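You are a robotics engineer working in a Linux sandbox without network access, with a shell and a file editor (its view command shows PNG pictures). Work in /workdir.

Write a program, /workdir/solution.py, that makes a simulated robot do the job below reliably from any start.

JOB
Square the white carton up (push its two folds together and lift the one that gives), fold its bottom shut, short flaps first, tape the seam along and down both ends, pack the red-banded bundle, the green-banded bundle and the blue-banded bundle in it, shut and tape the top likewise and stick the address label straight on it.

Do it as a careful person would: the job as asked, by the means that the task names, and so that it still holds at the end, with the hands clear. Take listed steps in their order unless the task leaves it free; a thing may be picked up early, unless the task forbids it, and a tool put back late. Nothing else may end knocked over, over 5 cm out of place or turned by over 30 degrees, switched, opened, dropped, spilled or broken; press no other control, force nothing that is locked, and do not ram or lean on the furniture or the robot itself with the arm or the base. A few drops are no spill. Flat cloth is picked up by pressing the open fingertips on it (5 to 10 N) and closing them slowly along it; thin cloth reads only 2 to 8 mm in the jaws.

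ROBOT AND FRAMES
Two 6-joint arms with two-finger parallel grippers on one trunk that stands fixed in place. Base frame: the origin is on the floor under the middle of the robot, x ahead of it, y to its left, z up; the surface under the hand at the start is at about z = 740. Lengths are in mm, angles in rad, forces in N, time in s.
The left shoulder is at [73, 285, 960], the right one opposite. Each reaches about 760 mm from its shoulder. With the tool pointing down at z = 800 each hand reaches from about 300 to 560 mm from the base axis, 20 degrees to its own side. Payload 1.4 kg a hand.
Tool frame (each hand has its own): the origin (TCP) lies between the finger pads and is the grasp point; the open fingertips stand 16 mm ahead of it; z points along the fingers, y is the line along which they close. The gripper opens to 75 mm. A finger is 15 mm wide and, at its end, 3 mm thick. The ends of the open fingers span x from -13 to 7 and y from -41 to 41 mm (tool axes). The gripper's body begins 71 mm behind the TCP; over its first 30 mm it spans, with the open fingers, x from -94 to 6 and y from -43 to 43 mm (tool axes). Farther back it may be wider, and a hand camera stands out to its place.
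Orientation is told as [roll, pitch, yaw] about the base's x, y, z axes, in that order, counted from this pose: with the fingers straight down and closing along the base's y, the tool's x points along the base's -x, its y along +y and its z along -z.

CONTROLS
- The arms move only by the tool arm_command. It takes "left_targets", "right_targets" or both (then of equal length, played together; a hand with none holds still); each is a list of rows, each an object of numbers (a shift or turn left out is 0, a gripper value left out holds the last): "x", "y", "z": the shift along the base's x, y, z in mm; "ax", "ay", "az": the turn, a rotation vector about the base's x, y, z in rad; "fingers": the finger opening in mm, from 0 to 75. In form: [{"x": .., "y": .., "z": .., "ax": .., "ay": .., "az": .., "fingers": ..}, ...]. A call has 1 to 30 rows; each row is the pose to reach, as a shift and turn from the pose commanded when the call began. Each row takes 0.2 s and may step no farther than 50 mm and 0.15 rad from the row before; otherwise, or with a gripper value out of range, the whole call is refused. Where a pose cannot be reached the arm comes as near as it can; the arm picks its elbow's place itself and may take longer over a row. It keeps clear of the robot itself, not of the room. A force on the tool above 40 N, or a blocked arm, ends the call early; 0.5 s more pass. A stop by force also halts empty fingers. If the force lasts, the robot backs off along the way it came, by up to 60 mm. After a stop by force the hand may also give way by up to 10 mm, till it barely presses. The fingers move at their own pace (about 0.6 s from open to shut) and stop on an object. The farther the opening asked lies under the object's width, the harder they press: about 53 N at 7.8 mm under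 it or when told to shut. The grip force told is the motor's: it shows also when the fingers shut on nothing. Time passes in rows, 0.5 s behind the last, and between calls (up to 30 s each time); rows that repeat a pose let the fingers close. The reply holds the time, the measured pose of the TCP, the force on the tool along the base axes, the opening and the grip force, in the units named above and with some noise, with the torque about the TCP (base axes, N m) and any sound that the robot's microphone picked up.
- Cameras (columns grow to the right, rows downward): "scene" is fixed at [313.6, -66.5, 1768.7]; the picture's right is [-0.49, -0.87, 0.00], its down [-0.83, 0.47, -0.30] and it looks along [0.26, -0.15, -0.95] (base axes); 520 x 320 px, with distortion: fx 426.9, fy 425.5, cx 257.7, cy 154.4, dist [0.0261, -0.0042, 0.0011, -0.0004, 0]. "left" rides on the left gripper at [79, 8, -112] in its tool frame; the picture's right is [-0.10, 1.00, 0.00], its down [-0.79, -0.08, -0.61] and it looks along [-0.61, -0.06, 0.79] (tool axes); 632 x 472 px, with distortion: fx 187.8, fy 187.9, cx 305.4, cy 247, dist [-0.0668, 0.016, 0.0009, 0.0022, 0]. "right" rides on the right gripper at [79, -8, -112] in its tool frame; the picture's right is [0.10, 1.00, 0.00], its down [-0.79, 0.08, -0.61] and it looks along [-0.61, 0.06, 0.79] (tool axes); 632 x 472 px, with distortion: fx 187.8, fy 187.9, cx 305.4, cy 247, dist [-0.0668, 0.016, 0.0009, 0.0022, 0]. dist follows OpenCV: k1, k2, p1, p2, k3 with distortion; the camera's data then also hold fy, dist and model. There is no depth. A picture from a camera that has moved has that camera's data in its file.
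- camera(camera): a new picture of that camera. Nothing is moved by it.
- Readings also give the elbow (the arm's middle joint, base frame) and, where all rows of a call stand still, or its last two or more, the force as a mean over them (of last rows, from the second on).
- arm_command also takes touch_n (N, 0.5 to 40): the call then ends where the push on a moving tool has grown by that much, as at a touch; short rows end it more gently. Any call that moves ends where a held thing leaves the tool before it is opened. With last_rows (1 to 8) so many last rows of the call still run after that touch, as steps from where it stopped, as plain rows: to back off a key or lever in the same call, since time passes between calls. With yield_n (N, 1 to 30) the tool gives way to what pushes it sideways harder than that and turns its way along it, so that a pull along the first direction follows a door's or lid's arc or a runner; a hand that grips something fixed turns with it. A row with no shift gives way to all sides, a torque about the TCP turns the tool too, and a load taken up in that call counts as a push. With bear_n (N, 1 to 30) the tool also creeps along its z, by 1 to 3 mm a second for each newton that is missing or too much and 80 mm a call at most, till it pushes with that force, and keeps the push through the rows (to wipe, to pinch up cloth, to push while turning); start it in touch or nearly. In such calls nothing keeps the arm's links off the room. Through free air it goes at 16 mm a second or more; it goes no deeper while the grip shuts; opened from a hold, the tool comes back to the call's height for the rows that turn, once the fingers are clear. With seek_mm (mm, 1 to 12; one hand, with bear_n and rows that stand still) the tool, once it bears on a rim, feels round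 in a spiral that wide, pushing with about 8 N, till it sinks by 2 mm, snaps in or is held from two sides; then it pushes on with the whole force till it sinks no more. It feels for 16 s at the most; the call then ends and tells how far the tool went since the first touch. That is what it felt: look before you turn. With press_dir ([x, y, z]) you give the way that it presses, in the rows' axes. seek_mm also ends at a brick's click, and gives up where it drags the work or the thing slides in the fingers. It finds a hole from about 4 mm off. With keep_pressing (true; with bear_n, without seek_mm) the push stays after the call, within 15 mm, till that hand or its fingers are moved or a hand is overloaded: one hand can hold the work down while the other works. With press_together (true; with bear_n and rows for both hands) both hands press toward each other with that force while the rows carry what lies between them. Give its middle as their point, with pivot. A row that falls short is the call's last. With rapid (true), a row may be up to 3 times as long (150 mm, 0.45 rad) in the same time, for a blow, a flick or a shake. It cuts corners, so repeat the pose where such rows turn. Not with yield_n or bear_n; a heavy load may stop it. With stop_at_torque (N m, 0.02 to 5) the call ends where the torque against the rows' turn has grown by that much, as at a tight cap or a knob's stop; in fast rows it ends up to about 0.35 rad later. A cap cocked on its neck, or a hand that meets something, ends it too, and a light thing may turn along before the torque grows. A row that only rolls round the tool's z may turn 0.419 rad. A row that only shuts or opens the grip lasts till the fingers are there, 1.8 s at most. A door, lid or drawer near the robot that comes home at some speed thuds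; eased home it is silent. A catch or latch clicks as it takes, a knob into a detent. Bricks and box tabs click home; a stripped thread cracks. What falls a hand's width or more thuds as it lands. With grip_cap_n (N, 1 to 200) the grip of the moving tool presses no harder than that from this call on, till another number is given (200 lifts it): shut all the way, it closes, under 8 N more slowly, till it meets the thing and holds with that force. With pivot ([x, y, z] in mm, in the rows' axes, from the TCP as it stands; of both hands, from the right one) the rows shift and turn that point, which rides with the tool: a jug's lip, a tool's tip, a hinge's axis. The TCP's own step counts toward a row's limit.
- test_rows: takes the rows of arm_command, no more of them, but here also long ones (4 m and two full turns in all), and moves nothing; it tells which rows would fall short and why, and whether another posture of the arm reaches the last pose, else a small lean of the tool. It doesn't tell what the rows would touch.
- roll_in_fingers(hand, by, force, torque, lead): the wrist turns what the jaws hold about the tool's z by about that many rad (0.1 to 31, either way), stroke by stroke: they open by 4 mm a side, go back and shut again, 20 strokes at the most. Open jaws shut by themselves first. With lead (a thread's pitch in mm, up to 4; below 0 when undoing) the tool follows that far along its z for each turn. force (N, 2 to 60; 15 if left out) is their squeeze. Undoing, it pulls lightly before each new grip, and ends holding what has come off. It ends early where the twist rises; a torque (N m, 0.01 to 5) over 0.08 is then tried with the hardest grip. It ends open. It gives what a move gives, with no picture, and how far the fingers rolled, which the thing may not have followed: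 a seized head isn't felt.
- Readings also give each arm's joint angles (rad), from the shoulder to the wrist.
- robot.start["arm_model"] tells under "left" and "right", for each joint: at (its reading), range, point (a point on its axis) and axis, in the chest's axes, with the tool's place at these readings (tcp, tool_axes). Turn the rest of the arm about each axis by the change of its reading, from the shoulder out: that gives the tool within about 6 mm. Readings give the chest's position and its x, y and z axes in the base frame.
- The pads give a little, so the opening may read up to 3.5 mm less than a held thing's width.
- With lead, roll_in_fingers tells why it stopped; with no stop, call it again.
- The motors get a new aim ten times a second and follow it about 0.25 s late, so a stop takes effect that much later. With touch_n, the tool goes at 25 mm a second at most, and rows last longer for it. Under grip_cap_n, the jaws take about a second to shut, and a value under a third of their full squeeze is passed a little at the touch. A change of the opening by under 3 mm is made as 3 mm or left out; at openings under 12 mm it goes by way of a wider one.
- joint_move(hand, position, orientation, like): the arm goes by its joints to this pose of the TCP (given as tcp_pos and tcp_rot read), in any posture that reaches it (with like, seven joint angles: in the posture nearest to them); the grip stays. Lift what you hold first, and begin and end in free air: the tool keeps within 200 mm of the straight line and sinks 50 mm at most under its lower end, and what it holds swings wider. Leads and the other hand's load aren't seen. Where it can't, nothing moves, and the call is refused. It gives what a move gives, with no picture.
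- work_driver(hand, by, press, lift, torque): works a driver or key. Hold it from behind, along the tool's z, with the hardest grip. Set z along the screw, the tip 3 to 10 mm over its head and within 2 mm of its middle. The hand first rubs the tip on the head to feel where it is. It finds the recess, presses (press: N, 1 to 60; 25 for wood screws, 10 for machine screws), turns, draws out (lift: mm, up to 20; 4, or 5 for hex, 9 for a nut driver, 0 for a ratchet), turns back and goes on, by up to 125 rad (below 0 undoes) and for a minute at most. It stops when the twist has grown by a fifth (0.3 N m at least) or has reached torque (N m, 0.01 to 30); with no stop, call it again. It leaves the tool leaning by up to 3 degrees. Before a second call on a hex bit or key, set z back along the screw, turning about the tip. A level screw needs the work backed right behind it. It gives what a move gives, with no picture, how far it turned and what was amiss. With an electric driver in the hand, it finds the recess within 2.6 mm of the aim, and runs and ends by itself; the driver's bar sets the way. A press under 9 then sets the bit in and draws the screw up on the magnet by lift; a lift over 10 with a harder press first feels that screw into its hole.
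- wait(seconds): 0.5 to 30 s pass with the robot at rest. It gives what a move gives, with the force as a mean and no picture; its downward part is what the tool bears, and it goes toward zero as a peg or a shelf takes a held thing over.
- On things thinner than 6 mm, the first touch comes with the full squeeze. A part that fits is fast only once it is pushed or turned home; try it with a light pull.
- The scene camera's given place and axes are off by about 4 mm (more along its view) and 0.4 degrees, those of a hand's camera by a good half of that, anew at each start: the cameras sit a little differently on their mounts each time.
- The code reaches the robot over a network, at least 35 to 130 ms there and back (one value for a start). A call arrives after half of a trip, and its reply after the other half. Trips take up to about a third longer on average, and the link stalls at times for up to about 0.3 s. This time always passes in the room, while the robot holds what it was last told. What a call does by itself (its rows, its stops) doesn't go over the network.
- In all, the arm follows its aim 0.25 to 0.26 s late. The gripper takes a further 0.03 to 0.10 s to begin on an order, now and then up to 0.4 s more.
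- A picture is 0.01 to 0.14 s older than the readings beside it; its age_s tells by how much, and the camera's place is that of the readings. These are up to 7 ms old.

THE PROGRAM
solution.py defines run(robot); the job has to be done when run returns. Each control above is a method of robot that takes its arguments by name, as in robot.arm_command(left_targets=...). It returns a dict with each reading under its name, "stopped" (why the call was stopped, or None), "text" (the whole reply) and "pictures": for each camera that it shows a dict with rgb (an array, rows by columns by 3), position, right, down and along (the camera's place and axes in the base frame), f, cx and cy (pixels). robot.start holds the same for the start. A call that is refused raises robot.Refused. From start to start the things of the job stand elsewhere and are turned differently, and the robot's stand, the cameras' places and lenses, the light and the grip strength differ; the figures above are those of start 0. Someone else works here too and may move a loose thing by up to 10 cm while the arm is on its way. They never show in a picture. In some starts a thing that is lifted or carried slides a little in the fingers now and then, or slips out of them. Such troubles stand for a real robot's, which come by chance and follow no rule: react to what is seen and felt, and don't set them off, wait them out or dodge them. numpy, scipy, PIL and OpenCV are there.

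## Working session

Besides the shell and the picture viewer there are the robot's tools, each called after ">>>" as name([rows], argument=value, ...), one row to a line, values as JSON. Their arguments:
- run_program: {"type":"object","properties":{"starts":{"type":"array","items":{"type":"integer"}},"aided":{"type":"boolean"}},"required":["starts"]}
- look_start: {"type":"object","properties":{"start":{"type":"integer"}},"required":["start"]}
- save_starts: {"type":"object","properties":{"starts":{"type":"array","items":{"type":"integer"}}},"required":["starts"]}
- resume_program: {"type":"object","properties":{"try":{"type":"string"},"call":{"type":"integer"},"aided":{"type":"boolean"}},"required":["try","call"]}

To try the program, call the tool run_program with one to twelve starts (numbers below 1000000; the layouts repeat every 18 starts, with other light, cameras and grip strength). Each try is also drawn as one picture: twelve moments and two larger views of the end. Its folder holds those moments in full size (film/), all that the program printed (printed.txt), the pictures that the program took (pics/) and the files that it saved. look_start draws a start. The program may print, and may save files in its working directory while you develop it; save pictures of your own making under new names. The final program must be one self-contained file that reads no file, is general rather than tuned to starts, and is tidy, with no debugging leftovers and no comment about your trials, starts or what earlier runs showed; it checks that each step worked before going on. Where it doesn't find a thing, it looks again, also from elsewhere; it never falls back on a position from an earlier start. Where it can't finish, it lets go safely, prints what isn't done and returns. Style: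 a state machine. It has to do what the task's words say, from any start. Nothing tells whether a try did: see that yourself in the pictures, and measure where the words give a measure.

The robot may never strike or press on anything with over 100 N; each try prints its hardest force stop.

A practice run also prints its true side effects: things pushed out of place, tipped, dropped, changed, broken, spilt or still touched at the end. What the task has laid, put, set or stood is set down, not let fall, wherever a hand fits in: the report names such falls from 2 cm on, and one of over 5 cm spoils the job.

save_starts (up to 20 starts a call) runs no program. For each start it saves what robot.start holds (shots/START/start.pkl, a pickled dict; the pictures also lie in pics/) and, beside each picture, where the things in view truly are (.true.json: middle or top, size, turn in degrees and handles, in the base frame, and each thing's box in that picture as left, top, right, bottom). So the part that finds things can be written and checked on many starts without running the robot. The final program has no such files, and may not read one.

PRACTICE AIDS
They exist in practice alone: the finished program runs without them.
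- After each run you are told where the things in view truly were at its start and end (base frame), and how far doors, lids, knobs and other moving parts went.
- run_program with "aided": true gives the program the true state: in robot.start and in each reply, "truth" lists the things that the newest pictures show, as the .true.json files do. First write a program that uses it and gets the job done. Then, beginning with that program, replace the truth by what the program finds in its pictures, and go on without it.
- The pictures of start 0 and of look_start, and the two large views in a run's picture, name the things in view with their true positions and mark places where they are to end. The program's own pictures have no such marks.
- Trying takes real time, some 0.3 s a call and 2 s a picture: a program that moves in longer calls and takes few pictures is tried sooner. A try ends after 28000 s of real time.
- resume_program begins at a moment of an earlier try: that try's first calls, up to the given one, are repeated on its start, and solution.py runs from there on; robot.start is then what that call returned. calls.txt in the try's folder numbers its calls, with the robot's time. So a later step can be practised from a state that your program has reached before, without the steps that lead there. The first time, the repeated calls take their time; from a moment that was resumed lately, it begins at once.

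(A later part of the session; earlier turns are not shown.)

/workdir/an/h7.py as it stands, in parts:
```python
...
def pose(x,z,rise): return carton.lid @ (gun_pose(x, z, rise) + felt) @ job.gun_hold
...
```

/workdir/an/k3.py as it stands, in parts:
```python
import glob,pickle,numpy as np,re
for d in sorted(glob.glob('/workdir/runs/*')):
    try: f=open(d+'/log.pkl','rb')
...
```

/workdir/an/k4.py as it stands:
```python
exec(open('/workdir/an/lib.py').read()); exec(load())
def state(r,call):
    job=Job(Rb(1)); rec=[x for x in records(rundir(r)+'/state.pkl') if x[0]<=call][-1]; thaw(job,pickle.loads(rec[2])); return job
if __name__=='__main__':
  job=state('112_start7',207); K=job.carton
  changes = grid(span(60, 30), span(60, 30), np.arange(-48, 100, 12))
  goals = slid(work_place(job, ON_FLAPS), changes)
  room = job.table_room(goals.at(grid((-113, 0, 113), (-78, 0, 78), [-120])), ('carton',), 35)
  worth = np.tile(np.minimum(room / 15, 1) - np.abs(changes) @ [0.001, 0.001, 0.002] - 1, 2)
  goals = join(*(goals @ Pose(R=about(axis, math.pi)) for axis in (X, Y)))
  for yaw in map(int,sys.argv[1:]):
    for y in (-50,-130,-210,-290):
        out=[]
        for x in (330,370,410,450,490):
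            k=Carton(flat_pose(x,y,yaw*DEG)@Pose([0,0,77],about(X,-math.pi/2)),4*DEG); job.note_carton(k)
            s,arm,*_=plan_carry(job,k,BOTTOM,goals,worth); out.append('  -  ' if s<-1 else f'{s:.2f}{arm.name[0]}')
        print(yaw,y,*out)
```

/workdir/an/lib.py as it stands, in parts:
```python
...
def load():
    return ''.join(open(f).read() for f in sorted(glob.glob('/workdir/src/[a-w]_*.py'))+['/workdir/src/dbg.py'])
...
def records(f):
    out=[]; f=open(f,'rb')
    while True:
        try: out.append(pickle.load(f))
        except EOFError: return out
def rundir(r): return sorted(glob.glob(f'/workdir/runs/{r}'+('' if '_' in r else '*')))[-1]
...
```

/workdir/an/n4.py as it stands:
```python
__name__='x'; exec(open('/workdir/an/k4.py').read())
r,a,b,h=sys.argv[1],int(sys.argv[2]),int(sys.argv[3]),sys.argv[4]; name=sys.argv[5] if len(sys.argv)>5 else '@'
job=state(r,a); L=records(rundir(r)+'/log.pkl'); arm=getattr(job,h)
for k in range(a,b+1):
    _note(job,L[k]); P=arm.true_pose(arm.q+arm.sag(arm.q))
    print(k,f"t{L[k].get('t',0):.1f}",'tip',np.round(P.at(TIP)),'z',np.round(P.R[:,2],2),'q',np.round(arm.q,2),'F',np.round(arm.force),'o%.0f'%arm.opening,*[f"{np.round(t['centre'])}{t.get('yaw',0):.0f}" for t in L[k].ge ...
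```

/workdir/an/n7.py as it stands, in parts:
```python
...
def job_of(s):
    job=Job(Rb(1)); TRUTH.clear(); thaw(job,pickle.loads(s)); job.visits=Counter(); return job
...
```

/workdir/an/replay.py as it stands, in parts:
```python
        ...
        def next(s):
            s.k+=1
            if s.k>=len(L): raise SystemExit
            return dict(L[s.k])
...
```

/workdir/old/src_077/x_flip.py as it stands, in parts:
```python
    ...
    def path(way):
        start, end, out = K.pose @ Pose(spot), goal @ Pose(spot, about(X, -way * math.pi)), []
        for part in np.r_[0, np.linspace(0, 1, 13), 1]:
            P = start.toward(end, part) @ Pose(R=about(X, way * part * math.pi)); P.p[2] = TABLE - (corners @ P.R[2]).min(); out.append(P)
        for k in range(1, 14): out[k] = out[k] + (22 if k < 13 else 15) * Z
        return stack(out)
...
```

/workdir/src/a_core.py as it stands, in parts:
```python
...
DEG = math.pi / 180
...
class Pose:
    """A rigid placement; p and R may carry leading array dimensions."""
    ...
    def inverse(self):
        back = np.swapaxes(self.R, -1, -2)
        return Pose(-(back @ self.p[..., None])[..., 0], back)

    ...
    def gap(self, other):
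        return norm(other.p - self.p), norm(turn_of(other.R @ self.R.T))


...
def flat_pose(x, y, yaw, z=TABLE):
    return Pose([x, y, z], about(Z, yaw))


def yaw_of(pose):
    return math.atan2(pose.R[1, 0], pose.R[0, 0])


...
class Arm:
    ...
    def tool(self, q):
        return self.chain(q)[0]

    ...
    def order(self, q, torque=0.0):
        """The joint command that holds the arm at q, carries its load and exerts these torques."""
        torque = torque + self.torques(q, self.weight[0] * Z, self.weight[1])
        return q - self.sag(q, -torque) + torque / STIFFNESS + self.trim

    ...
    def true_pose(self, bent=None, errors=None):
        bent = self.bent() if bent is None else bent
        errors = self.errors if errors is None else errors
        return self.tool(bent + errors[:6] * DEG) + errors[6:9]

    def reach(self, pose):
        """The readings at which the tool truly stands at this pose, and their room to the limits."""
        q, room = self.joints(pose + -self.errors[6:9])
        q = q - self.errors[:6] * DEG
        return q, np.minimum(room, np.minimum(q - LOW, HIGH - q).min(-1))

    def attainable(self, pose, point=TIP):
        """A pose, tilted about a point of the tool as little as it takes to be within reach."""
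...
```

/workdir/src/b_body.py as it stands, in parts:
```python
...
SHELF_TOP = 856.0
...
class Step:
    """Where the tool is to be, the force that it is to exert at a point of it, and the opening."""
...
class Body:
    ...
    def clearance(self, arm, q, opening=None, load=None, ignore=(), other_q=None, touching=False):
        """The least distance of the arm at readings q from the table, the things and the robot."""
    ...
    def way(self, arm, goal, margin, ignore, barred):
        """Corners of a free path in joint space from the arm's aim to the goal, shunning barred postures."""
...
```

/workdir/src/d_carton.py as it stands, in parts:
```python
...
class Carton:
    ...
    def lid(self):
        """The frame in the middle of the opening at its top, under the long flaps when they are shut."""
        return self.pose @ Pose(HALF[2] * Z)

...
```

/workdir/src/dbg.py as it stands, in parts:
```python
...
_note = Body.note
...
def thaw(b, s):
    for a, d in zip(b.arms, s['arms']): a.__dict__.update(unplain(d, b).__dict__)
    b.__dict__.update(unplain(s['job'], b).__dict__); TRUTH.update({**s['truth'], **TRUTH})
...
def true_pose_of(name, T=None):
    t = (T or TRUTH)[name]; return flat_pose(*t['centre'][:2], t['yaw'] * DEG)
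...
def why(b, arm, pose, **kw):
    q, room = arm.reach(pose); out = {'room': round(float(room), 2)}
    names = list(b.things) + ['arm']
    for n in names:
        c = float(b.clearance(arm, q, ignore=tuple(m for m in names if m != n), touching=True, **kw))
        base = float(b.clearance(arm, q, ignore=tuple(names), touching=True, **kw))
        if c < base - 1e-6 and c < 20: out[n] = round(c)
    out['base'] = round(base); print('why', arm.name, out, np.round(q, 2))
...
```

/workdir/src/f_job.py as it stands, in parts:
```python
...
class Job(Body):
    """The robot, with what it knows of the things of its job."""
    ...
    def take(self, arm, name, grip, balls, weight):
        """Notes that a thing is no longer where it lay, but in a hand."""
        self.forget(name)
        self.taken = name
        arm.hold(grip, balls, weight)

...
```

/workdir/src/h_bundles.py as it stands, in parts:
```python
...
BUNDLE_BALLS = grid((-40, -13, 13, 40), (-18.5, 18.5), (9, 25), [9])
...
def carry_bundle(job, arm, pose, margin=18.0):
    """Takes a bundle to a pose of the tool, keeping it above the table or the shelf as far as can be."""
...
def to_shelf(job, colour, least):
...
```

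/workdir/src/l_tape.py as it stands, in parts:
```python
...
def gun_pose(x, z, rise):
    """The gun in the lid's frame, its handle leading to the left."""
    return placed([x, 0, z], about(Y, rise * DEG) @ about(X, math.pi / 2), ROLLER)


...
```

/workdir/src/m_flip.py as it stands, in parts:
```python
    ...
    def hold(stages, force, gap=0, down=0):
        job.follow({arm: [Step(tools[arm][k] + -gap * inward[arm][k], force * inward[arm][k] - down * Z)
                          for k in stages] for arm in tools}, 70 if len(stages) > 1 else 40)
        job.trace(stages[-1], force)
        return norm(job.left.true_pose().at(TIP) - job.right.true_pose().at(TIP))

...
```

```bash
cd /workdir && for s in 108 110 123 125; do echo $s; grep -E "hold \[ *-?(1?[0-9]|[2-4][0-9])\.|at the bundle|slid" runs/114_start$s/printed.txt | sed "s,  *, ,g" | awk -F'|' '{print $1 "|" $NF}' | cut -c1-110 | tail -n +4 | head -14; done; sed -n '/^def locate_held/,/^def /p' src/c_see.py; python3 an/n4.py 114_start125 481 490 right blue
```

```text
108
 [116] at the bundle | l-0,-0,0 r-1,-1,-1
 [526] at the bundle | l2,1,-1 r-0,-1,0
 [532] hold [-27.89 -0.93 21. ] [ 0.02 1.81 -0.22] | l2,1,-1 r-0,-1,2
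 FAIL 532 Failed the red-banded bundle has slid in the fingers at: pack:2654| FAIL 532 Failed the red-banded b
pack: the red-banded bundle has slid in the fingers|pack: the red-banded bundle has slid in the fingers
 [551] at the bundle | l0,-0,0 r0,1,3
 [557] hold [-31.61 -0.95 23.82] [ 0.02 1.74 -0.23] | l0,0,0 r-2,-1,3
 [573] at the bundle | l0,0,0 r0,2,2
 [579] hold [33.78 -0.9 23.25] [0.03 1.18 0.33] | l0,0,-0 r-1,0,2
 [593] at the bundle | l0,0,0 r-1,2,3
 [599] hold [-7.06 0. 22.42] [ 0. 1.65 -0. ] | l0,0,-0 r-2,0,3
 [835] slide -1.15 67 (array([-160., -100., -25.]), np.float64(0.6709346404229592)) 0.7164316375399051 | l1,2,
110
123
 [412] at the bundle | l-0,-0,-3 r1,-2,2
 [418] hold [-31.36 -1.73 29.92] [ 0.02 1.71 -0.26] | l-0,-0,-3 r-0,1,0
 [432] at the bundle | l-0,-0,-2 r-0,0,0
 [438] hold [30.16 -0.75 27.02] [0.03 1.33 0.02] | l-1,-0,-2 r2,-1,1
 [464] at the bundle | l-1,-2,-1 r2,-1,-1
 [470] hold [31.25 -1.13 29.76] [0.05 1.3 0.23] | l-1,-2,-1 r-0,-0,-0
 [484] at the bundle | l-1,-2,-2 r0,1,2
 [490] hold [-6.1 -0. 23.16] [ 0.01 1.38 -0.02] | l-1,-2,-1 r0,1,4
125
 [442] at the bundle | l1,1,-1 r-1,-1,2
 [448] hold [-31.55 -1.13 24.75] [ 0.09 0.97 -0.47] | l0,1,-1 r-1,0,3
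 [463] at the bundle | l0,1,-1 r-1,1,1
 [469] hold [32.32 -0.38 24.13] [0.06 1.35 0.28] | l0,1,-1 r-1,-1,2
 [485] at the bundle | l0,1,-1 r0,1,0
 [491] hold [-4.21 -0. 16.43] [ 0.01 1.54 -0.04] | l0,1,-0 r0,-1,2
 FAIL 491 Failed the blue-banded bundle has slid in the fingers at: pack:2654| FAIL 491 Failed the blue-banded
pack: the blue-banded bundle has slid in the fingers|pack: the blue-banded bundle has slid in the fingers
 [528] at the bundle | l0,-1,0 r-0,-0,3
 [534] hold [-4.42 -0.01 19.67] [ 0.02 1.47 -0.09] | l0,-0,0 r-1,-1,2
 FAIL 534 Failed the blue-banded bundle has slid in the fingers at: pack:2654| FAIL 534 Failed the blue-banded
pack: the blue-banded bundle has slid in the fingers|pack: the blue-banded bundle has slid in the fingers
 [553] at the bundle | l0,-0,-0 r0,-0,-1
 [559] hold [-4.25 -0. 16.43] [ 0.02 1.54 -0.06] | l0,-0,-0 r-0,-1,3
def locate_held(shot, outline, hold, doubt, arm=None):
    """The tool's pose in the frame of a thing that may have slid, and tipped by some degrees, in the fingers."""
    tool, own = (arm or shot.arm).true_pose(), outline.at(hold.inverse())
    changes, found = grid(span(24, 3), [0], span(15, 3), span(4 * doubt, 4)), []
    slips = Pose(changes[:, :3], about(Y, changes[:, 3] * DEG))
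    scores = support([shot], own, tool @ slips, 2.5) * (1 - norm(changes) / 150)
    for slip in [slips[k] for k in np.argsort(-scores)[:3]] + [Pose()]:
        x, _, part = fit([shot], lambda x: own.at(tool @ slip.nudged(x)), (4, 0.7, 2 * doubt, 0.2, doubt, 0.4),
                         radii=(8, 5, 3, 2))
        found.append((part - norm(slip.nudged(x).p) / 200, hold @ slip.nudged(x).inverse()))
    part, seen = max(found, key=lambda one: one[0])
    return seen if part > 0.4 else hold


def sighting(shot, outline):
481 t931.0 tip [142.  83. 917.] z [ 0.07 -0.02 -1.  ] q [ 1.51  0.52  1.37  1.27  1.68 -1.35] F [-1. -4. -2.] o74 [116.  89. 873.]-15
482 t0.0 tip [142.  83. 917.] z [ 0.07 -0.02 -1.  ] q [ 1.51  0.52  1.37  1.27  1.68 -1.35] F [-1. -4. -2.] o74 [116.  89. 873.]-15
483 t932.0 tip [123.  87. 911.] z [ 0.07 -0.01 -1.  ] q [ 1.56  0.53  1.38  1.24  1.68 -1.32] F [ 0. -2. -0.] o74 [116.  89. 873.]-15
484 t932.8 tip [122.  86. 908.] z [ 0.07 -0.02 -1.  ] q [ 1.56  0.53  1.39  1.24  1.68 -1.32] F [ 0. -0.  0.] o74 [116.  89. 873.]-15
485 t934.2 tip [123.  85. 870.] z [ 0.07 -0.01 -1.  ] q [ 1.56  0.56  1.5   1.1   1.67 -1.32] F [-0.  2.  0.] o74 [116.  89. 873.]-15
486 t935.9 tip [121.  85. 869.] z [ 0.07 -0.02 -1.  ] q [ 1.56  0.56  1.5   1.1   1.67 -1.32] F [-0.  2.  1.] o54 [116.  89. 873.]-15
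487 t937.1 tip [122.  85. 909.] z [ 0.07 -0.03 -1.  ] q [ 1.56  0.54  1.37  1.26  1.67 -1.33] F [ 1.  4. -1.] o54 [116.  90. 912.]-15
488 t939.2 tip [ 129. -138.  925.] z [-0.13 -0.27 -0.96] q [ 1.35 -0.    2.04  1.4   1.54 -1.26] F [ 0.  0. -0.] o54 [ 124. -126.  932.]-32
489 t941.3 tip [ 286. -223.  887.] z [-0.15 -0.54 -0.83] q [ 0.75  0.42  1.88  1.37  1.91 -1.22] F [-0. -2. -1.] o54 [ 284. -208.  893.]-60
490 t944.4 tip [ 504. -173.  953.] z [ 0.29 -0.04 -0.96] q [ 0.44  0.54  1.24  1.11  1.76 -1.27] F [-3. -1. -1.] o54 [ 498. -164.  966.]-82
```

```bash
cd /workdir && cat > an/n11.py <<'E'
exec(open('/workdir/an/n7.py').read())
job=state('114_start10',68); L=records(rundir('114_start10')+'/log.pkl'); arm=job.left
for k in range(68,80): _note(job,L[k]); print(k,np.round(arm.read.p),np.round(arm.q,2),arm.opening) if k>74 else 0
P=job.bundles['red']; job.take(arm,'bundle red',P.inverse()@(arm.true_pose()+-45*Z),BUNDLE_BALLS,0.8); arm.fingers=0
for a in job.arms: a.sent=a.read; a.aim=Step(a.true_pose(a.q))
print(job.clearance(arm,arm.q)); why(job,arm,arm.aim.pose)
def travel(self,arm,pose,margin=18):
    q=arm.reach(pose)[0]; print('to',np.round(pose.p),np.round(q,2),job.clearance(arm,q)); t=time.time()
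    try: print(len(job.way(arm,q,margin,(),[])),time.time()-t)
    except Failed as e: print(e)
    arm.q=q; arm.aim=Step(pose)
Job.travel=travel
print(np.round(job.right.q,2))
carry_bundle(job,arm,flat_pose(116,85,0,SHELF_TOP)@arm.grasp+30*Z)
E
python3 an/n11.py
```

```text
75 [680. -20. 789.] [ 0.51  1.38  0.61  0.19  1.64 -0.2 ] 75.0
76 [682. -21. 790.] [ 0.51  1.4   0.59  0.2   1.64 -0.2 ] 55.8
77 [680. -18. 830.] [ 0.5   1.29  0.63  0.25  1.64 -0.2 ] 55.8
78 [ 288. -232.  910.] [1.24 0.88 0.93 0.82 2.05 1.17] 54.9
79 [ 127. -151.  947.] [1.55 0.42 1.5  0.89 2.17 1.51] 54.9
-102.20725795979558
why left {'room': 0.52, 'base': -102} [1.55 0.42 1.5  0.89 2.17 1.51]
[-0.54 -0.25  1.46  1.32  1.59  0.02]
to [ 130. -135.  940.] [ 1.29  0.08  2.33 -0.28  1.48  1.38] 16.12423313406113
8 0.5888261795043945
to [ 290. -215.  900.] [ 1.17  0.55  1.87 -0.33  1.86  1.28] 20.465638243276203
13 1.6300511360168457
to [-320.  177. 1237.] [2.86 0.77 0.22 2.68 1.66 3.  ] -38.01312009539008
no free way for the left arm
```

```bash
cd /workdir && cat > an/n11.py <<'E'
exec(open('/workdir/an/n7.py').read())
job=state('114_start10',68)
def travel(self,arm,pose,fingers=None,margin=18,**k):
    pose=arm.attainable(pose); q=arm.reach(pose)[0]; print(arm.name,'to',np.round(pose.p),np.round(q,2),'%.0f'%job.clearance(arm,q),end=' '); t=time.time()
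    if fingers is not None: arm.fingers=fingers
    try: print(len(job.way(arm,q,margin,(),[])),'%.1f'%(time.time()-t))
    except Failed as e: print(e); why(job,arm,pose)
    arm.q=q; arm.aim=Step(pose); arm.sent=arm.read=arm.tool(q)
def move(self,arm,pose,**k): arm.q=arm.reach(pose)[0]; arm.aim=Step(pose); arm.sent=arm.read=arm.tool(arm.q)
def grip(self,arm,f,**k):
    arm.fingers=f; arm.opening=f or 55
    if f: arm.hold()
    return arm.opening
Job.travel=travel; Job.move=move; Job.settle=lambda *a,**k:0; Job.grip=grip; Job.shot=lambda *a:None; Job.trace=lambda *a:0
to_shelf(job,'red',0.4)
E
python3 an/n11.py
```

```text
right to [ 281. -435. 1136.] [-0.54 -0.25  1.46  1.32  1.59  0.02] 68 2 0.0
left to [658. -11. 818.] [ 0.55  1.26  0.71  0.26  1.8  -0.07] 17 10 0.5
left to [ 290. -215.  900.] [1.23 0.88 0.95 0.83 2.05 1.17] 24 7 0.4
left to [ 130. -135.  940.] [1.55 0.43 1.51 0.9  2.16 1.51] 18 8 0.5
left to [  96. -105.  914.] [1.74 0.64 1.34 1.3  2.44 1.8 ] 8 no free way for the left arm
why left {'room': 0.19, 'base': 8} [1.74 0.64 1.34 1.3  2.44 1.8 ]
```

```bash
cd /workdir && cat src/l_tape.py; grep -A24 -m1 -- '-> tape' runs/114_start110/printed.txt | sed "s,  *, ,g" | cut -c1-170
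```

```text
# ---------------------------------------------------------------- taping

ROLLER, ROLLER_RADIUS = np.array([108.0, -59, 0]), 12.5
TAPE_TRACK = [(140, -41, 85), (131, 22, 85), (25, 15, 82), (-104, 15, 18), (-133, 20, 10), (-126, -21, -10),
              (-126, -55, 0), (-126, -55, 45), (-160, -55, 40)]     # the roller's x and z, and the handle's rise


def gun_pose(x, z, rise):
    """The gun in the lid's frame, its handle leading to the left."""
    return placed([x, 0, z], about(Y, rise * DEG) @ about(X, math.pi / 2), ROLLER)


def held_balls(grip, balls):
    return np.column_stack([grip.local(balls[:, :3]), balls[:, 3]])


def taping_scores(job, poses):
    """Scores an array of poses of the standing carton for the gun's getting round it."""
    grip = gun_grip(tilt=-3)
    track = stack([Carton(Pose()).lid @ gun_pose(*mark) @ grip for mark in TAPE_TRACK])
    score = job.rate(job.right, poses[:, None] @ track, opening=22, load=held_balls(grip, GUN_BALLS),
                     ignore=('arm', 'carton')).min(1)
    foot = poses.at(grid((-113, 0, 113), (-78, 0, 78), [0])) * [1, 1, 0] + (TABLE + 30) * Z
    crossing = (poses.p[:, 1] + 235) / 100      # farther to the right, the forearms meet as the left end is taped
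    return np.min([score, job.table_room(foot, ('carton',), 45) / 25, crossing], 0)


def work_scores(job, poses):
    """Scores an array of poses of the standing carton for being packed, shut and taped there."""
    carton = Carton(Pose())
    tasks = [(job.left, [long_step(carton, side, angle, roll, 0).pose + 20 * Z * (angle == 0)
                         for side in LONG for angle, roll in ((0, 12), (90, 0))], 75),
             (job.right, [bridge_step(carton, 85, 0).pose, bridge_step(carton, 0, 0).pose,
                          latch_step(carton, 4, 0).pose], 0)]
    if poses.p[0, 2] < ON_FLAPS - 30:
        tasks.append((job.right, [packing_path(colour)[k] @ PACK_GRIPS[colour][0] for colour in BANDS for k in (0, -1)], 60))
    scores = [job.rate(arm, poses[:, None] @ stack(keys), opening=opening, load=NO_LOAD, ignore=('arm', 'carton')).min(1)
              for arm, keys, opening in tasks]
    return np.min(scores + [taping_scores(job, poses)], 0)


def work_place(job, height):
    """The best pose for the standing carton, with room for its being set down a little off."""
    xs, ys, yaws = range(380, 521, 14), range(-224, -83, 12), range(-104, -71, 4)
    poses = slid(Pose(height * Z), grid(xs, ys, yaws))
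    score = np.clip(work_scores(job, poses), -0.5, 1).reshape(len(xs), len(ys), -1)
    return poses[(uniform_filter(score, 3, mode='constant') + 0.3 * score).argmax()]


def swing(job):
    """Swings the shut carton about its left end, where the left hand holds it, if the gun would not get round it."""
    arm, carton, angles = job.right, job.carton, span(24, 2)
    pivot = Pose(carton.pose.at(-95 * X))
    swings = pivot @ Pose(R=about(Z, angles * DEG)) @ pivot.inverse()
    scores = np.minimum(taping_scores(job, swings @ carton.pose), 0.9)
    best = (uniform_filter(scores, 3) - np.abs(angles) / 200).argmax()
    job.trace('swing', np.round(scores[::2], 1), angles[best])
    if scores[angles == 0] > min(0.5, scores[best] - 0.15):
        return take_gun
    wall = carton.wall('front' if angles[best] > 0 else 'back')
    out = wall.R[:, 2]
    poses = join(*(placed(wall.at([0, up, BOARD + 10]) + 90 * carton.pose.R[:, 0], TURNS, TIP) for up in (0, 28)))
    gaps = hand_room(carton, poses, 0)
    poses = (poses + -gaps[:, None] * out)[gaps > -6]
    ways = join(poses[None] + 20 * out, swings[[best], None] @ poses)
    score = job.rate(arm, ways, opening=0, touching=True, ignore=('carton',)).min(0) - 0.2 * poses.R[:, :, 2] @ out
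    pose = poses[score.argmax()]
    job.trace(score.max(), pose.R[:, 2])
    job.travel(arm, pose + 20 * out, 0)
    job.move(arm, pose, speed=60)
    job.move(arm, swings[best] @ pose, push=-2 * out, speed=40)
    job.settle(arm, 4, 2)
    job.trace('swung')
    job.move(arm, swings[best] @ pose + 30 * out)
    job.note_carton(carton.at(swings[best] @ carton.pose))
    find_carton(job)
    return swing


def steadying_step(job, carton, steps):
    """The left fingertips press stiffly on the lid, near the seam and clear of some steps of the right arm."""
    (left, right), turns = job.arms, TURNS[TURNS[:, 2, 2] < -0.4]
    push = -13 * Z - 3.5 * carton.pose.R[:, 0]
    poses = join(*(placed(carton.lid.at(spot), turns, TIP) for spot in grid((-15, -45, -75), span(50, 25), [BOARD])))
    poses = poses[left.reach(poses + 45 * Z)[1] > 0.03]
    poses = poses[job.rate(left, poses, opening=0, touching=True, ignore=('arm',)) > 0.4]
    q, others = left.reach(poses)[0], right.reach(stack([step.pose for step in steps]))[0]
    torque, sent = left.torques(q, push, TIP), [*others, *(job.command(right, step) for step in steps)]
    strain, aside = left.give(q, torque) / MOST_GIVE, np.abs(carton.lid.local(poses.at(TIP))[:, 1])
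    ordered = q + torque / STIFFNESS / np.maximum(strain, 1)[:, None]
    room = np.minimum(job.clearance(left, q, 0, ignore=('carton',), other_q=others, touching=True),
                      apart(left.balls(ordered, 0), right.balls(sent, load=NO_LOAD)) + 4)
    best = (np.minimum(room, 12) - np.maximum(10 * strain, 40 * strain - 30) - aside / 12).argmax()
    job.trace('steady', room.max(), room[best], strain[best], carton.lid.local(poses[best].at(TIP)), poses[best].R[:, 2] @ carton.pose.R)
    return Step(poses[best], push)


def tape(job):
    """Rolls the gun up the right end, along the seam and down the left end, and draws it off over its blade."""
    left, right = job.arms
    carton, felt = job.carton, np.zeros(3)
    along, wall, top = carton.pose.R[:, 0], HALF[0] + BOARD + ROLLER_RADIUS, BOARD + ROLLER_RADIUS

    def step(x, z, rise, sideways=0, down=0):
        """The roller's place and the handle's rise, with the pushes along the carton and down."""
        pose = carton.lid @ (gun_pose(x, z, rise) + felt) @ right.grasp
        return Step(pose, sideways * along - down * Z, point=right.grasp.local(ROLLER))

    def roll(*marks):
        job.follow({right: [step(*mark) for mark in marks]}, 45)
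        job.trace(*np.round(marks[-1]))
        if norm(lag(right)) > 28:
            raise Failed('the carton gives way under the gun')
        return np.clip(lag(right) @ carton.pose.R, -12, 12)

    def postures(*marks):
        return right.reach(stack([step(*mark).pose for mark in marks]))[0]

    if not holds_lid(job):
        raise Failed('the left hand has lost its hold on the flaps')
    job.travel(right, step(165, -30, 85).pose, pace=0.7)
    check_hold(job)
    roll((140, -41, 85))
    job.settle(right)
    job.move(left, left.aim.pose, push=2 * along - 12 * Z, point=PADDLE)
    felt[0] = roll((wall, -41, 85, -3), (wall, -41, 85, -7), (wall, -41, 85, -7))[0]
    roll((wall, -13, 85, -6.5, -1))
    job.move(left, left.aim.pose, push=-12 * Z, point=PADDLE)
    roll((127, -13, 85), (131, 22, 85, 0, -1), (104, 22, 82))
    felt[2] = roll((104, top, 82), (104, top, 82, 0, 3))[2]
    felt[2] += roll((104, top, 82, 0, 7))[2] / 2
    roll((65, top, 82, -1, 7), (25, top, 82, -1, 7))

    job.follow({left: [Step(left.aim.pose), Step(left.aim.pose + (70 * Z - 40 * along))]}, 80)
    job.make_way(left, postures((25, top, 82), (-20, top, 60), (-65, top, 38), *TAPE_TRACK[3:]))
    roll((-20, top, 60, -1, 7), (-65, top, 38, -1, 7), (-104, top, 18, -1, 7))
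    roll((-106, 18, 18), (-133, 20, 10), (-133, -21, -10))
    job.settle(right)

    steady = steadying_step(job, carton, [step(-wall, -21, -10, 7.5), step(-wall, -55, 0, 7.5)])
    job.travel(left, steady.pose + 25 * Z, 0, margin=10)
    job.settle(left, 1.5)
    job.follow({left: [Step(steady.pose), Step(steady.pose, -4 * Z), Step(steady.pose, -11 * Z)]}, 60)
    felt[0] += roll((-wall, -21, -10, 3))[0]
    job.follow({left: [steady]}, 60)
    roll((-wall, -21, -10, 7.5))
    roll((-wall, -55, 0, 7.5, 1))
    roll((-wall, -55, 0))
    job.follow({left: [Step(steady.pose), Step(steady.pose + 45 * Z)]}, 80)
    job.make_way(left, postures((-wall, -55, 0), (-wall, -55, 25), *TAPE_TRACK[-2:]))
    roll((-wall, -55, 52), (-160, -55, 45), (-190, -30, 35))
    return put_gun_down


def check_tape(job):
    """Sees that the lid stays shut by itself, and that the tape runs over it and down both ends."""
    job.rest(job.left)
    carton = find_carton(job, guesses=LID_GUESSES)
    if min(carton.angles[side, TOP] for side in LONG) < 80 * DEG:
        raise Failed('the tape does not keep the flaps shut')
    for arm, side in zip(job.arms[::-1], SHORT[::-1]):
        wall, across = carton.wall(side), span(42, 6)
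        rows = [wall.at(grid(across, [up], [BOARD + 1])) for up in (15, 28)]
        rows += [carton.lid.at(grid([x * SIDES[side][0]], across, [BOARD + 1])) for x in (60, 90)]
        job.rest(job.other(arm))
        shot = job.look_from(arm, np.vstack(rows), (130, 230), 0.85, side=unit(wall.R[:, 2] + Z))
        colours = shot.colour_at(warmth, np.array(rows))
        brown = colours > middle(colours[:, [0, 1, -2, -1]]) + 0.25
        job.trace(side, brown.sum(1), np.isnan(colours).sum(1))
        if ((brown | np.isnan(colours)).sum(1) < 4).any():
            raise Failed(f'the tape does not run down the {side} end')
    job.seams = 1 + carton.taped
    return return_gun if carton.taped else turn_over
[540] -> tape t=0 real=1726
STOP 542 stopped in row 8 (right hand): the arm was blocked; the commanded pose is now the measured one
STOP 546 stopped in row 7 (right hand): the arm was blocked; the commanded pose is now the measured one
 [551] hold [-80.47 -26.11 -8.7 ] [ 0.03 -1.33 -0.23] | [ 436. -168. 866.] yaw -94 th 92 L89 R89 F69 B68 | l-0,-0,3 r1,1,3
 [552] 140 -41 85 | [ 436. -168. 866.] yaw -94 th 92 L89 R89 F69 B68 | l-0,-0,3 r-0,2,2
STOP 553 stopped in row 1 (right hand): the arm was blocked; the commanded pose is now the measured one
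 FAIL 555 Failed a move was cut short: stopped in row 1 (right hand): the arm was blocked; the commanded pose is now the measured one at: tape:2463 < settle:523 < follow:
end 555
 
```

```bash
cd /workdir && sed -n '/-> line_up/,$p' runs/114_start110/printed.txt | sed "s,  *, ,g" | grep -E "\->|FAIL|STOP|move gun|hold" | sed 's/| \[.*//' | cut -c1-220 | sed 's/a move was cut short.*at:/at:/; s/stopped in //; s/(the read.*//; s/; the comm.*//' | grep -v "^ *[a-z_]*: " | tail -42; grep FAIL runs/114_start108/printed.txt runs/112_start0/printed.txt | sed 's/.*at: //'
```

```text
[219] -> line_up t=466 real=781
[224] -> fold_short t=0 real=814
[245] -> fold_short t=0 real=873
[266] -> line_up t=0 real=930
[286] -> line_up t=606 real=988
[292] -> fold_short t=0 real=1011
[292] -> fold_long t=0 real=1011
[346] -> swing t=0 real=1152
[357] -> swing t=0 real=1198
[357] -> take_gun t=0 real=1198
 [359] move gun 0.39 [-92. 20. 0. 180.] 
STOP 362 row 2 (right hand): the force on the tool passed its limit at 40 N 
 FAIL 364 Failed at: take_gun:2314 < 
[368] -> review_flaps t=758 real=1237
[378] -> line_up t=0 real=1278
[395] -> line_up t=822 real=1324
[403] -> fold_short t=0 real=1354
[403] -> fold_long t=0 real=1354
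[436] -> swing t=0 real=1431
[445] -> swing t=0 real=1467
[445] -> take_gun t=0 real=1467
 [447] move gun 0.39 [-92. 20. 0. 180.] 
STOP 452 row 3 (right hand): the force on the tool passed its limit at 40 N 
 FAIL 454 Failed at: take_gun:2314 < 
[458] -> review_flaps t=942 real=1504
[462] -> line_up t=0 real=1518
[466] -> fold_short t=0 real=1534
[466] -> fold_long t=0 real=1534
[500] -> swing t=0 real=1606
[512] -> swing t=0 real=1653
[512] -> take_gun t=0 real=1653
 [514] move gun 0.39 [-92. 20. 0. 180.] 
 [522] hold [-93.85 -23.84 -5.18] [-0.06 -0.21 0.36] 
 [524] hold [-94.26 -23.81 -5.36] [-0.02 -0.19 0.11] 
[530] -> take_gun t=1076 real=1705
 [540] hold [-81.09 -25.61 -6.2 ] [ 0.07 -1.52 -0.73] 
[540] -> tape t=0 real=1726
STOP 542 row 8 (right hand): the arm was blocked
STOP 546 row 7 (right hand): the arm was blocked
 [551] hold [-80.47 -26.11 -8.7 ] [ 0.03 -1.33 -0.23] 
STOP 553 row 1 (right hand): the arm was blocked
 FAIL 555 Failed at: tape:2463 < settle:523 < follow:498
shelve:1662 < bring_on:1650 < <genexpr>:1650 < to_shelf:1611
take_gun:2314 < move_gun:2299 < pick_gun:2228 < move:502
pack:2654
shelve:1554 < <genexpr>:1554 < to_shelf:1528 < move_bundle:1515
take_gun:2137 < move_gun:2122 < pick_gun:2077 < settle:508
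check_tape:2312 < g:2929 < find_carton:1709
review_flaps:2003 < g:2929 < find_carton:1709
review_flaps:2003 < g:2929 < find_carton:1709
```

```bash
cd /workdir && python3 an/n4.py 114_start110 359 364 right; python3 an/n4.py 114_start110 449 453 right;  python3 an/n4.py 114_start108 361 364 right; python3 an/n4.py 114_start110 539 554 right; python3 - <<'E'
import pickle
f=open('/workdir/runs/114_start110/log.pkl','rb'); L=[]
try:
    while 1: L.append(pickle.load(f))
except EOFError: pass
print(L[542]['text'][:900])
E
```

```text
359 t0.0 tip [ 282. -187. 1076.] z [ 0.58  0.05 -0.81] q [ 1.04 -0.54  1.98  1.2   2.09 -1.71] F [0. 1. 1.] o0
360 t746.5 tip [ 132. -561.  805.] z [ 0.23 -0.24 -0.94] q [-1.36  0.08  2.41  0.26  1.41 -0.52] F [0. 2. 0.] o50
361 t0.0 tip [ 132. -561.  805.] z [ 0.23 -0.24 -0.94] q [-1.36  0.08  2.41  0.26  1.41 -0.52] F [0. 2. 0.] o50
362 t747.9 tip [ 149. -575.  780.] z [ 0.23 -0.25 -0.94] q [-1.31  0.21  2.39  0.14  1.42 -0.46] F [ 0. -1. -0.] o50
363 t748.7 tip [ 149. -575.  780.] z [ 0.23 -0.25 -0.94] q [-1.31  0.21  2.38  0.14  1.42 -0.46] F [ 1. -1.  1.] o50
364 t749.5 tip [ 149. -575.  780.] z [ 0.23 -0.25 -0.94] q [-1.31  0.21  2.38  0.14  1.42 -0.46] F [ 0. -0.  1.] o50
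449 t0.0 tip [ 342. -279. 1028.] z [ 0.64  0.31 -0.7 ] q [-0.45 -0.57  2.31  0.75  0.98  1.75] F [ 1.  2. -0.] o0
450 t927.2 tip [ 145. -569.  786.] z [ 0.23 -0.25 -0.94] q [-1.32  0.16  2.41  0.15  1.42 -0.47] F [-1.  1.  2.] o50
451 t928.0 tip [ 144. -569.  784.] z [ 0.24 -0.25 -0.94] q [-1.32  0.17  2.41  0.15  1.42 -0.47] F [1. 1. 1.] o50
452 t929.4 tip [ 144. -569.  756.] z [ 0.24 -0.25 -0.94] q [-1.33  0.27  2.45  0.02  1.42 -0.48] F [ 0.  1. -1.] o50
453 t930.2 tip [ 144. -569.  756.] z [ 0.24 -0.25 -0.94] q [-1.33  0.27  2.45  0.02  1.42 -0.48] F [0. 0. 1.] o50
361 t715.6 tip [ 177. -671.  785.] z [ 0.28 -0.19 -0.94] q [-1.3   0.53  1.9   0.4   1.35 -0.67] F [-1.  2. -1.] o50
362 t716.4 tip [ 177. -672.  783.] z [ 0.28 -0.2  -0.94] q [-1.3   0.54  1.9   0.39  1.35 -0.65] F [-1.  4.  1.] o50
363 t717.6 tip [ 178. -675.  767.] z [ 0.28 -0.2  -0.94] q [-1.3   0.58  1.9   0.33  1.35 -0.65] F [ 0.  0. -1.] o50
364 t718.4 tip [ 178. -675.  766.] z [ 0.28 -0.2  -0.94] q [-1.3   0.58  1.9   0.33  1.35 -0.65] F [-0. -0. -0.] o50
539 t1088.5 tip [  99. -555.  775.] z [-0.05  0.01 -1.  ] q [-1.57  0.21  2.4   0.43  1.64  1.85] F [ 1. -2. -6.] o22
540 t0.0 tip [  99. -555.  775.] z [-0.05  0.01 -1.  ] q [-1.57  0.21  2.4   0.43  1.64  1.85] F [ 1. -2. -6.] o22
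541 t1095.3 tip [ 402. -448.  994.] z [ 0.86 -0.4  -0.31] q [-0.47 -0.48  2.59 -0.33  1.54  0.36] F [ 4. -1. -3.] o22
542 t1098.0 tip [ 416. -350. 1043.] z [ 0.99 -0.1  -0.1 ] q [-0.17 -0.67  2.67 -0.44  1.51 -0.04] F [ 0. -0. -3.] o22
543 t1098.8 tip [ 416. -350. 1043.] z [ 0.99 -0.1  -0.1 ] q [-0.17 -0.67  2.67 -0.44  1.51 -0.04] F [-0.  1. -2.] o22
544 t1099.6 tip [ 417. -350. 1043.] z [ 0.99 -0.1  -0.1 ] q [-0.17 -0.67  2.67 -0.44  1.51 -0.04] F [-0.  0. -5.] o22
545 t1101.2 tip [ 417. -398. 1034.] z [ 0.95 -0.26 -0.14] q [-0.31 -0.59  2.64 -0.44  1.54  0.15] F [ 1.  1. -6.] o22
546 t1104.1 tip [ 415. -348. 1042.] z [ 0.99 -0.1  -0.1 ] q [-0.16 -0.68  2.68 -0.44  1.52 -0.05] F [-1.  0. -3.] o22
547 t1104.9 tip [ 415. -348. 1042.] z [ 0.99 -0.1  -0.1 ] q [-0.16 -0.68  2.68 -0.44  1.52 -0.05] F [-0. -0. -2.] o22
548 t1105.7 tip [ 415. -349. 1042.] z [ 0.99 -0.1  -0.1 ] q [-0.16 -0.67  2.68 -0.44  1.52 -0.05] F [ 1.  0. -5.] o22
549 t1107.1 tip [ 404. -385. 1088.] z [ 0.98 -0.2   0.04] q [-0.32 -0.75  2.65 -0.48  1.46  0.11] F [-2.  1. -8.] o22
550 t1109.0 tip [ 423. -351. 1085.] z [ 0.99 -0.1   0.04] q [-0.17 -0.68  2.65 -0.55  1.51 -0.05] F [ 2. -2. -4.] o22
551 t0.0 tip [ 423. -351. 1085.] z [ 0.99 -0.1   0.04] q [-0.17 -0.68  2.65 -0.55  1.51 -0.05] F [ 2. -2. -4.] o22
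552 t1110.5 tip [ 428. -325. 1071.] z [ 1.   -0.1   0.01] q [-0.02 -0.65  2.67 -0.56  1.65 -0.05] F [ 0. -1. -4.] o22
553 t1111.9 tip [ 420. -325. 1030.] z [ 0.99 -0.11 -0.13] q [-0.01 -0.64  2.69 -0.46  1.67 -0.05] F [-0.  0. -3.] o22
554 t1112.7 tip [ 420. -324. 1030.] z [ 0.99 -0.11 -0.12] q [-0.01 -0.64  2.69 -0.46  1.68 -0.05] F [ 0.  0. -4.] o22
t: 1098.0
left_tcp_pos: [393.4, -119.2, 988.1]
left_tcp_rot: [-1.464, -0.047, -0.28]
left_contact_force: [0.0, -1.2, 2.0]
left_moment: [0.12, -0.22, -0.04]
left_opening: 74.2
left_grasp_force: 0.0
left_joint angles: [0.574, 0.782, 0.0, 1.497, -0.361, 0.318, 1.192]
left_elbow: [233.1, 188.1, 1147.1]
right_tcp_pos: [401.0, -349.8, 1075.9]
right_tcp_rot: [-1.667, -1.529, 1.557]
right_contact_force: [0.2, -0.5, -3.2]
right_moment: [0.08, -0.1, -0.04]
right_opening: 21.8
right_grasp_force: 57.9
right_joint angles: [-0.168, -0.667, 0.0, 2.672, -0.438, 1.515, -0.042]
right_elbow: [-81.0, -275.9, 1167.2]
right joints allow a turn about the tool's z of: [1.92, -1.92]
chest position: [-0.1, -0.0, 960.0]
chest axes: [[1.0, 0.0, 0.0], [0.0, 1.0, 0.0001], [0.0, -0.0001, 1.0]]
stops so far: 3, the hardest at 40 N
stopped in row 8 (right hand): the arm was blocked; the commanded pose is now the measure
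```

```bash
cd /workdir && cat > an/n12.py <<'E'
exec(open('/workdir/an/n7.py').read())
for d in sorted(glob.glob('/workdir/runs/11[24]*')):
    L=records(d+'/log.pkl')
    for c,tag,s in records(d+'/state.pkl'):
        if tag!='tape': continue
        job=job_of(s); r=job.right; P=job.carton.lid@gun_pose(165,-30,85)@r.grasp; q=r.reach(P)[0]; S=r.tool(r.order(q))
        k=next(k for k in range(c+1,c+20) if 'right_tcp_pos' in L[k] and 'pictures' not in L[k] and 't' not in L[k])
        _note(job,L[k]); print(os.path.basename(d),c,k,'carton',np.round(job.carton.pose.p),'q',np.round(q,2),'gap %.0f %.3f'%S.gap(r.read),'dq',np.round(r.order(q)-r.q,3),np.round(r.force))
L=records(rundir('114_start110')+'/log.pkl')
for k in (358,359,361,449,451): print(k,[(np.round(t['centre']),t['yaw']) for t in L[k].get('truth') or [] if 'gun' in t['name']])
for rec in records(rundir('114_start110')+'/shots.pkl'):
    if rec[0] in (358,359,361,446,447,449,514,516):
        j=Job(Rb(1)); thaw(j,rec[3]); t=rec[4].get('red tape gun'); print(rec[0],np.round(j.gun.p),round(yaw_of(j.gun)/DEG),t and np.round((true_pose_of('red tape gun',rec[4])@Pose([31.4,6.2,29])).p),t and t['yaw'])
E
python3 an/n12.py; grep -l "arm was blocked" runs/*/printed.txt | tr '\n' ' '
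```

```text
runs/009_start1/printed.txt runs/013_start1/printed.txt runs/048_start1/printed.txt runs/049_start1/printed.txt runs/053_start1/printed.txt runs/054_start1/printed.txt runs/089_start6/printed.txt runs/090_start6/printed.txt runs/094_start6/printed.txt runs/096_start6/printed.txt runs/099_start6/printed.txt runs/102_start6/printed.txt runs/103_start6/printed.txt runs/104_start6/printed.txt runs/110_start6/printed.txt runs/112_start4/printed.txt runs/114_start110/printed.txt Traceback (most recent call last):
  File "/workdir/an/n12.py", line 7, in <module>
    k=next(k for k in range(c+1,c+20) if 'right_tcp_pos' in L[k] and 'pictures' not in L[k] and 't' not in L[k])
StopIteration
```

```bash
cd /workdir && sed -i "s/k=next(k for k in range(c+1,c+20).*/k=next(x[0] for x in records(d+'\/shots.pkl') if x[0]>c)-1/" an/n12.py; python3 an/n12.py; for r in 112_start4 110_start6 104_start6; do grep -B2 -A1 "arm was blocked" runs/$r/printed.txt | sed "s,  *, ,g" | cut -c1-150 | head -4; done
```

```text
112_start0 351 353 carton [ 465. -160.  867.] q [-0.18 -0.25  2.48 -0.73  1.35 -0.08] gap 46 0.156 dq [-0.   -0.02 -0.02 -0.11 -0.01 -0.01] [ 3. -1. -5.]
112_start1 328 330 carton [ 489. -139.  867.] q [-0.11 -0.16  2.28 -0.45  1.38 -0.13] gap 49 0.147 dq [-0.01 -0.02 -0.04 -0.09  0.    0.  ] [ 1. -0. -4.]
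112_start1 589 591 carton [ 502. -150.  790.] q [-0.17  0.14  2.34 -0.79  1.22 -0.16] gap 47 0.153 dq [-0.   -0.03 -0.02 -0.1   0.   -0.01] [ 2. -2. -4.]
112_start11 418 420 carton [ 467. -151.  867.] q [-0.13 -0.3   2.41 -0.54  1.41 -0.11] gap 49 0.159 dq [ 0.   -0.02 -0.03 -0.1  -0.   -0.01] [ 0.  0. -4.]
112_start11 688 690 carton [ 469. -139.  790.] q [-0.13 -0.02  2.55 -0.95  1.31 -0.12] gap 42 0.146 dq [ 0.   -0.02 -0.02 -0.1  -0.01 -0.01] [-0. -2. -8.]
114_start108 442 444 carton [ 485. -171.  867.] q [-0.24 -0.08  2.37 -0.8   1.2  -0.06] gap 47 0.158 dq [-0.   -0.01 -0.04 -0.1  -0.01 -0.01] [ 2. -1. -4.]
114_start108 749 751 carton [ 509. -156.  791.] q [-0.19  0.25  2.39 -1.16  1.21 -0.05] gap 40 0.148 dq [ 0.   -0.02 -0.01 -0.12 -0.01 -0.01] [ 3. -1. -6.]
114_start110 540 550 carton [ 418. -167.  867.] q [-0.16 -0.68  2.66 -0.53  1.52 -0.05] gap 39 0.138 dq [ 0.   -0.02 -0.01 -0.1   0.01 -0.01] [ 2. -2. -4.]
114_start123 332 334 carton [ 364. -224.  867.] q [-0.51 -0.98  2.75 -0.26  1.3  -0.07] gap 37 0.147 dq [ 0.   -0.02 -0.01 -0.1   0.   -0.02] [ 1. -1. -2.]
114_start123 639 641 carton [ 462. -231.  790.] q [-0.44  0.08  2.57 -1.15  1.07 -0.06] gap 41 0.151 dq [ 0.   -0.03 -0.01 -0.1   0.   -0.01] [-2.  1. -2.]
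114_start123 751 753 carton [ 461. -229.  790.] q [-0.43  0.06  2.6  -1.15  1.11 -0.06] gap 41 0.152 dq [ 0.01 -0.03 -0.01 -0.1  -0.01 -0.02] [ 0.  0. -6.]
114_start125 358 360 carton [ 470. -180.  867.] q [-0.23 -0.25  2.49 -0.69  1.34 -0.06] gap 45 0.153 dq [ 0.01 -0.03 -0.02 -0.1   0.   -0.02] [ 1. -0. -4.]
358 [(array([ 200., -585.,  769.]), -48.0)]
359 [(array([ 200., -585.,  769.]), -48.0)]
361 [(array([ 200., -585.,  769.]), -48.0)]
449 [(array([ 201., -586.,  769.]), -48.0)]
451 [(array([ 201., -586.,  769.]), -48.0)]
359 [ 213. -606.  769.] -46 [ 226. -604.  769.] -48.0
361 [ 210. -607.  769.] -47 [ 226. -604.  769.] -48.0
447 [ 210. -607.  769.] -47 [ 227. -605.  769.] -48.0
449 [ 209. -609.  769.] -46 [ 227. -605.  769.] -48.0
514 [ 209. -609.  769.] -46 [ 227. -606.  769.] -48.0
516 [ 210. -609.  769.] -46 [ 227. -606.  769.] -48.0
 [149] 97 0 | [ 381. -159. 818.] yaw -100 [-0. -1. 0.] th 96 L0 R-0 F0 B0 | l7,11,-9 r-0,1,1
[150] -> stand_up t=282 real=944
STOP 151 stopped in row 3 (left hand): the arm was blocked; the commanded pose is now the measured one
LEAN 151 left up to 13 N orearm l
['label feeder', 'leaflet', 'wall', 'gun body', 'gun handle']
 [817] roll [0.68] [ 400. -190. 818.] [ 400. -190. 818.11] | [ 430. -225. 791.] yaw -84 th 92 L90 R90 F90 B90 | l0,1,-2 r2,0,1
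STOP 818 stopped in row 12 (right hand): the arm was blocked; the commanded pose is now the measured one
LEAN 818 right up to 36 N forearm 
STOP 587 stopped in row 1 (left hand): the arm was blocked (hand on something outside); the commanded pose is now the measured one
[ 0.03 0.1 -1. ] blocked at 33.3 [110.79 0.17] [-0. 0.19 0.07 -0.1 0.07 0.01] ok: [(np.float64(108.188), np.float64(0.169), np.float64(-0.0), np.float
STOP 616 stopped in row 1 (left hand): the arm was blocked (hand on something outside); the commanded pose is now the measured one
[ 0.56 -0.2 -0.8 ] blocked at 23.5 [182.42 0.58] [ 0. 0.12 0.1 0.35 0.03 -0.06] ok: [(np.float64(176.94), np.float64(0.562), np.float64(0.003), np.flo
```

```bash
cd /workdir && python3 - <<'E'
import pickle
f=open('/workdir/runs/114_start110/log.pkl','rb'); L=[]
try:
    while 1: L.append(pickle.load(f))
except EOFError: pass
for k in (542,546,553): print(k,L[k]['text'][-330:].replace('\n',' | '), L[k]['right_joint angles'],L[k]['right_moment'])
for k in (550,552): print(L[k]['right_joint angles'],L[k]['right_moment'])
E
ls runs/114_start110 runs/114_start110/film
```

```text
542 bow: [-81.0, -275.9, 1167.2] | right joints allow a turn about the tool's z of: [1.92, -1.92] | chest position: [-0.1, -0.0, 960.0] | chest axes: [[1.0, 0.0, 0.0], [0.0, 1.0, 0.0001], [0.0, -0.0001, 1.0]] | stops so far: 3, the hardest at 40 N | stopped in row 8 (right hand): the arm was blocked; the commanded pose is now the measured one [-0.168, -0.667, 0.0, 2.672, -0.438, 1.515, -0.042] [0.08, -0.1, -0.04]
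546 bow: [-83.9, -276.9, 1166.1] | right joints allow a turn about the tool's z of: [1.92, -1.92] | chest position: [-0.1, -0.1, 960.0] | chest axes: [[1.0, 0.0, 0.0], [0.0, 1.0, 0.0001], [0.0, -0.0001, 1.0]] | stops so far: 4, the hardest at 40 N | stopped in row 7 (right hand): the arm was blocked; the commanded pose is now the measured one [-0.161, -0.677, 0.0, 2.683, -0.443, 1.517, -0.045] [0.03, -0.16, -0.03]
553 ght_elbow: [-77.0, -299.0, 1172.1] | right joints allow a turn about the tool's z of: [2.094, -1.92] | chest position: [-0.1, -0.0, 960.0] | chest axes: [[1.0, 0.0, 0.0], [0.0, 1.0, 0.0], [0.0, 0.0, 1.0]] | stops so far: 5, the hardest at 40 N | stopped in row 1 (right hand): the arm was blocked; the commanded pose is now the measured one [-0.007, -0.639, 0.0, 2.69, -0.459, 1.679, -0.047] [0.07, -0.08, -0.01]
[-0.164, -0.677, 0.0, 2.649, -0.546, 1.515, -0.054] [0.14, -0.09, 0.05]
[-0.017, -0.651, 0.0, 2.669, -0.565, 1.655, -0.056] [0.12, -0.07, 0.01]
runs/114_start110:
calls.txt
film
film.png
log.pkl
pics
printed.txt
shots.pkl
solution.py
state.pkl

runs/114_start110/film:
00_0s.png
01_57s.png
02_80s.png
03_121s.png
04_189s.png
05_241s.png
06_346s.png
07_446s.png
08_624s.png
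09_862s.png
10_963s.png
11_1113s.png
```

View /workdir/runs/114_start110/film/11_1113s.png

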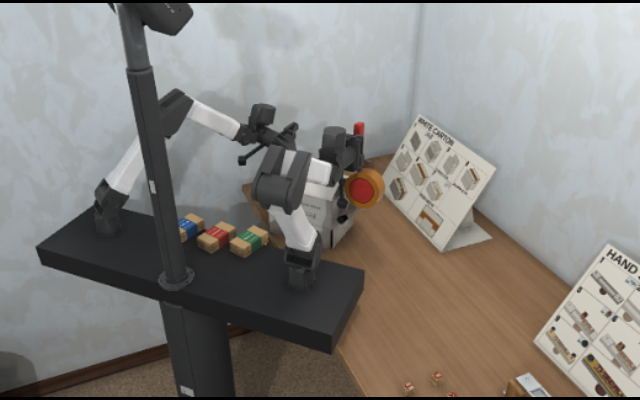

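```bash
cd /workdir && cat > an/n13.py <<'E'
exec(open('/workdir/an/n7.py').read())
for d in sorted(glob.glob('/workdir/runs/*')):
    if not os.path.exists(d+'/log.pkl') or 'arm was blocked' not in open(d+'/printed.txt').read(): continue
    L=records(d+'/log.pkl'); n=0
    for k,l in enumerate(L):
        s=l.get('stopped') or ''
        if 'blocked' in s and n<2:
            h='left' if 'left' in s else 'right'; n+=1
            print(os.path.basename(d),k,s[11:].split(';')[0].replace('the arm was blocked',''),'LEAN' if 'leant' in l['text'] else '',np.round(np.delete(l[h+'_joint angles'],2),2),'o',l[h+'_opening'],np.round(l[h+'_contact_force']))
E
python3 an/n13.py
```

```text
Traceback (most recent call last):
  File "/workdir/an/n13.py", line 6, in <module>
    s=l.get('stopped') or ''
      ^^^^^
AttributeError: 'list' object has no attribute 'get'
```

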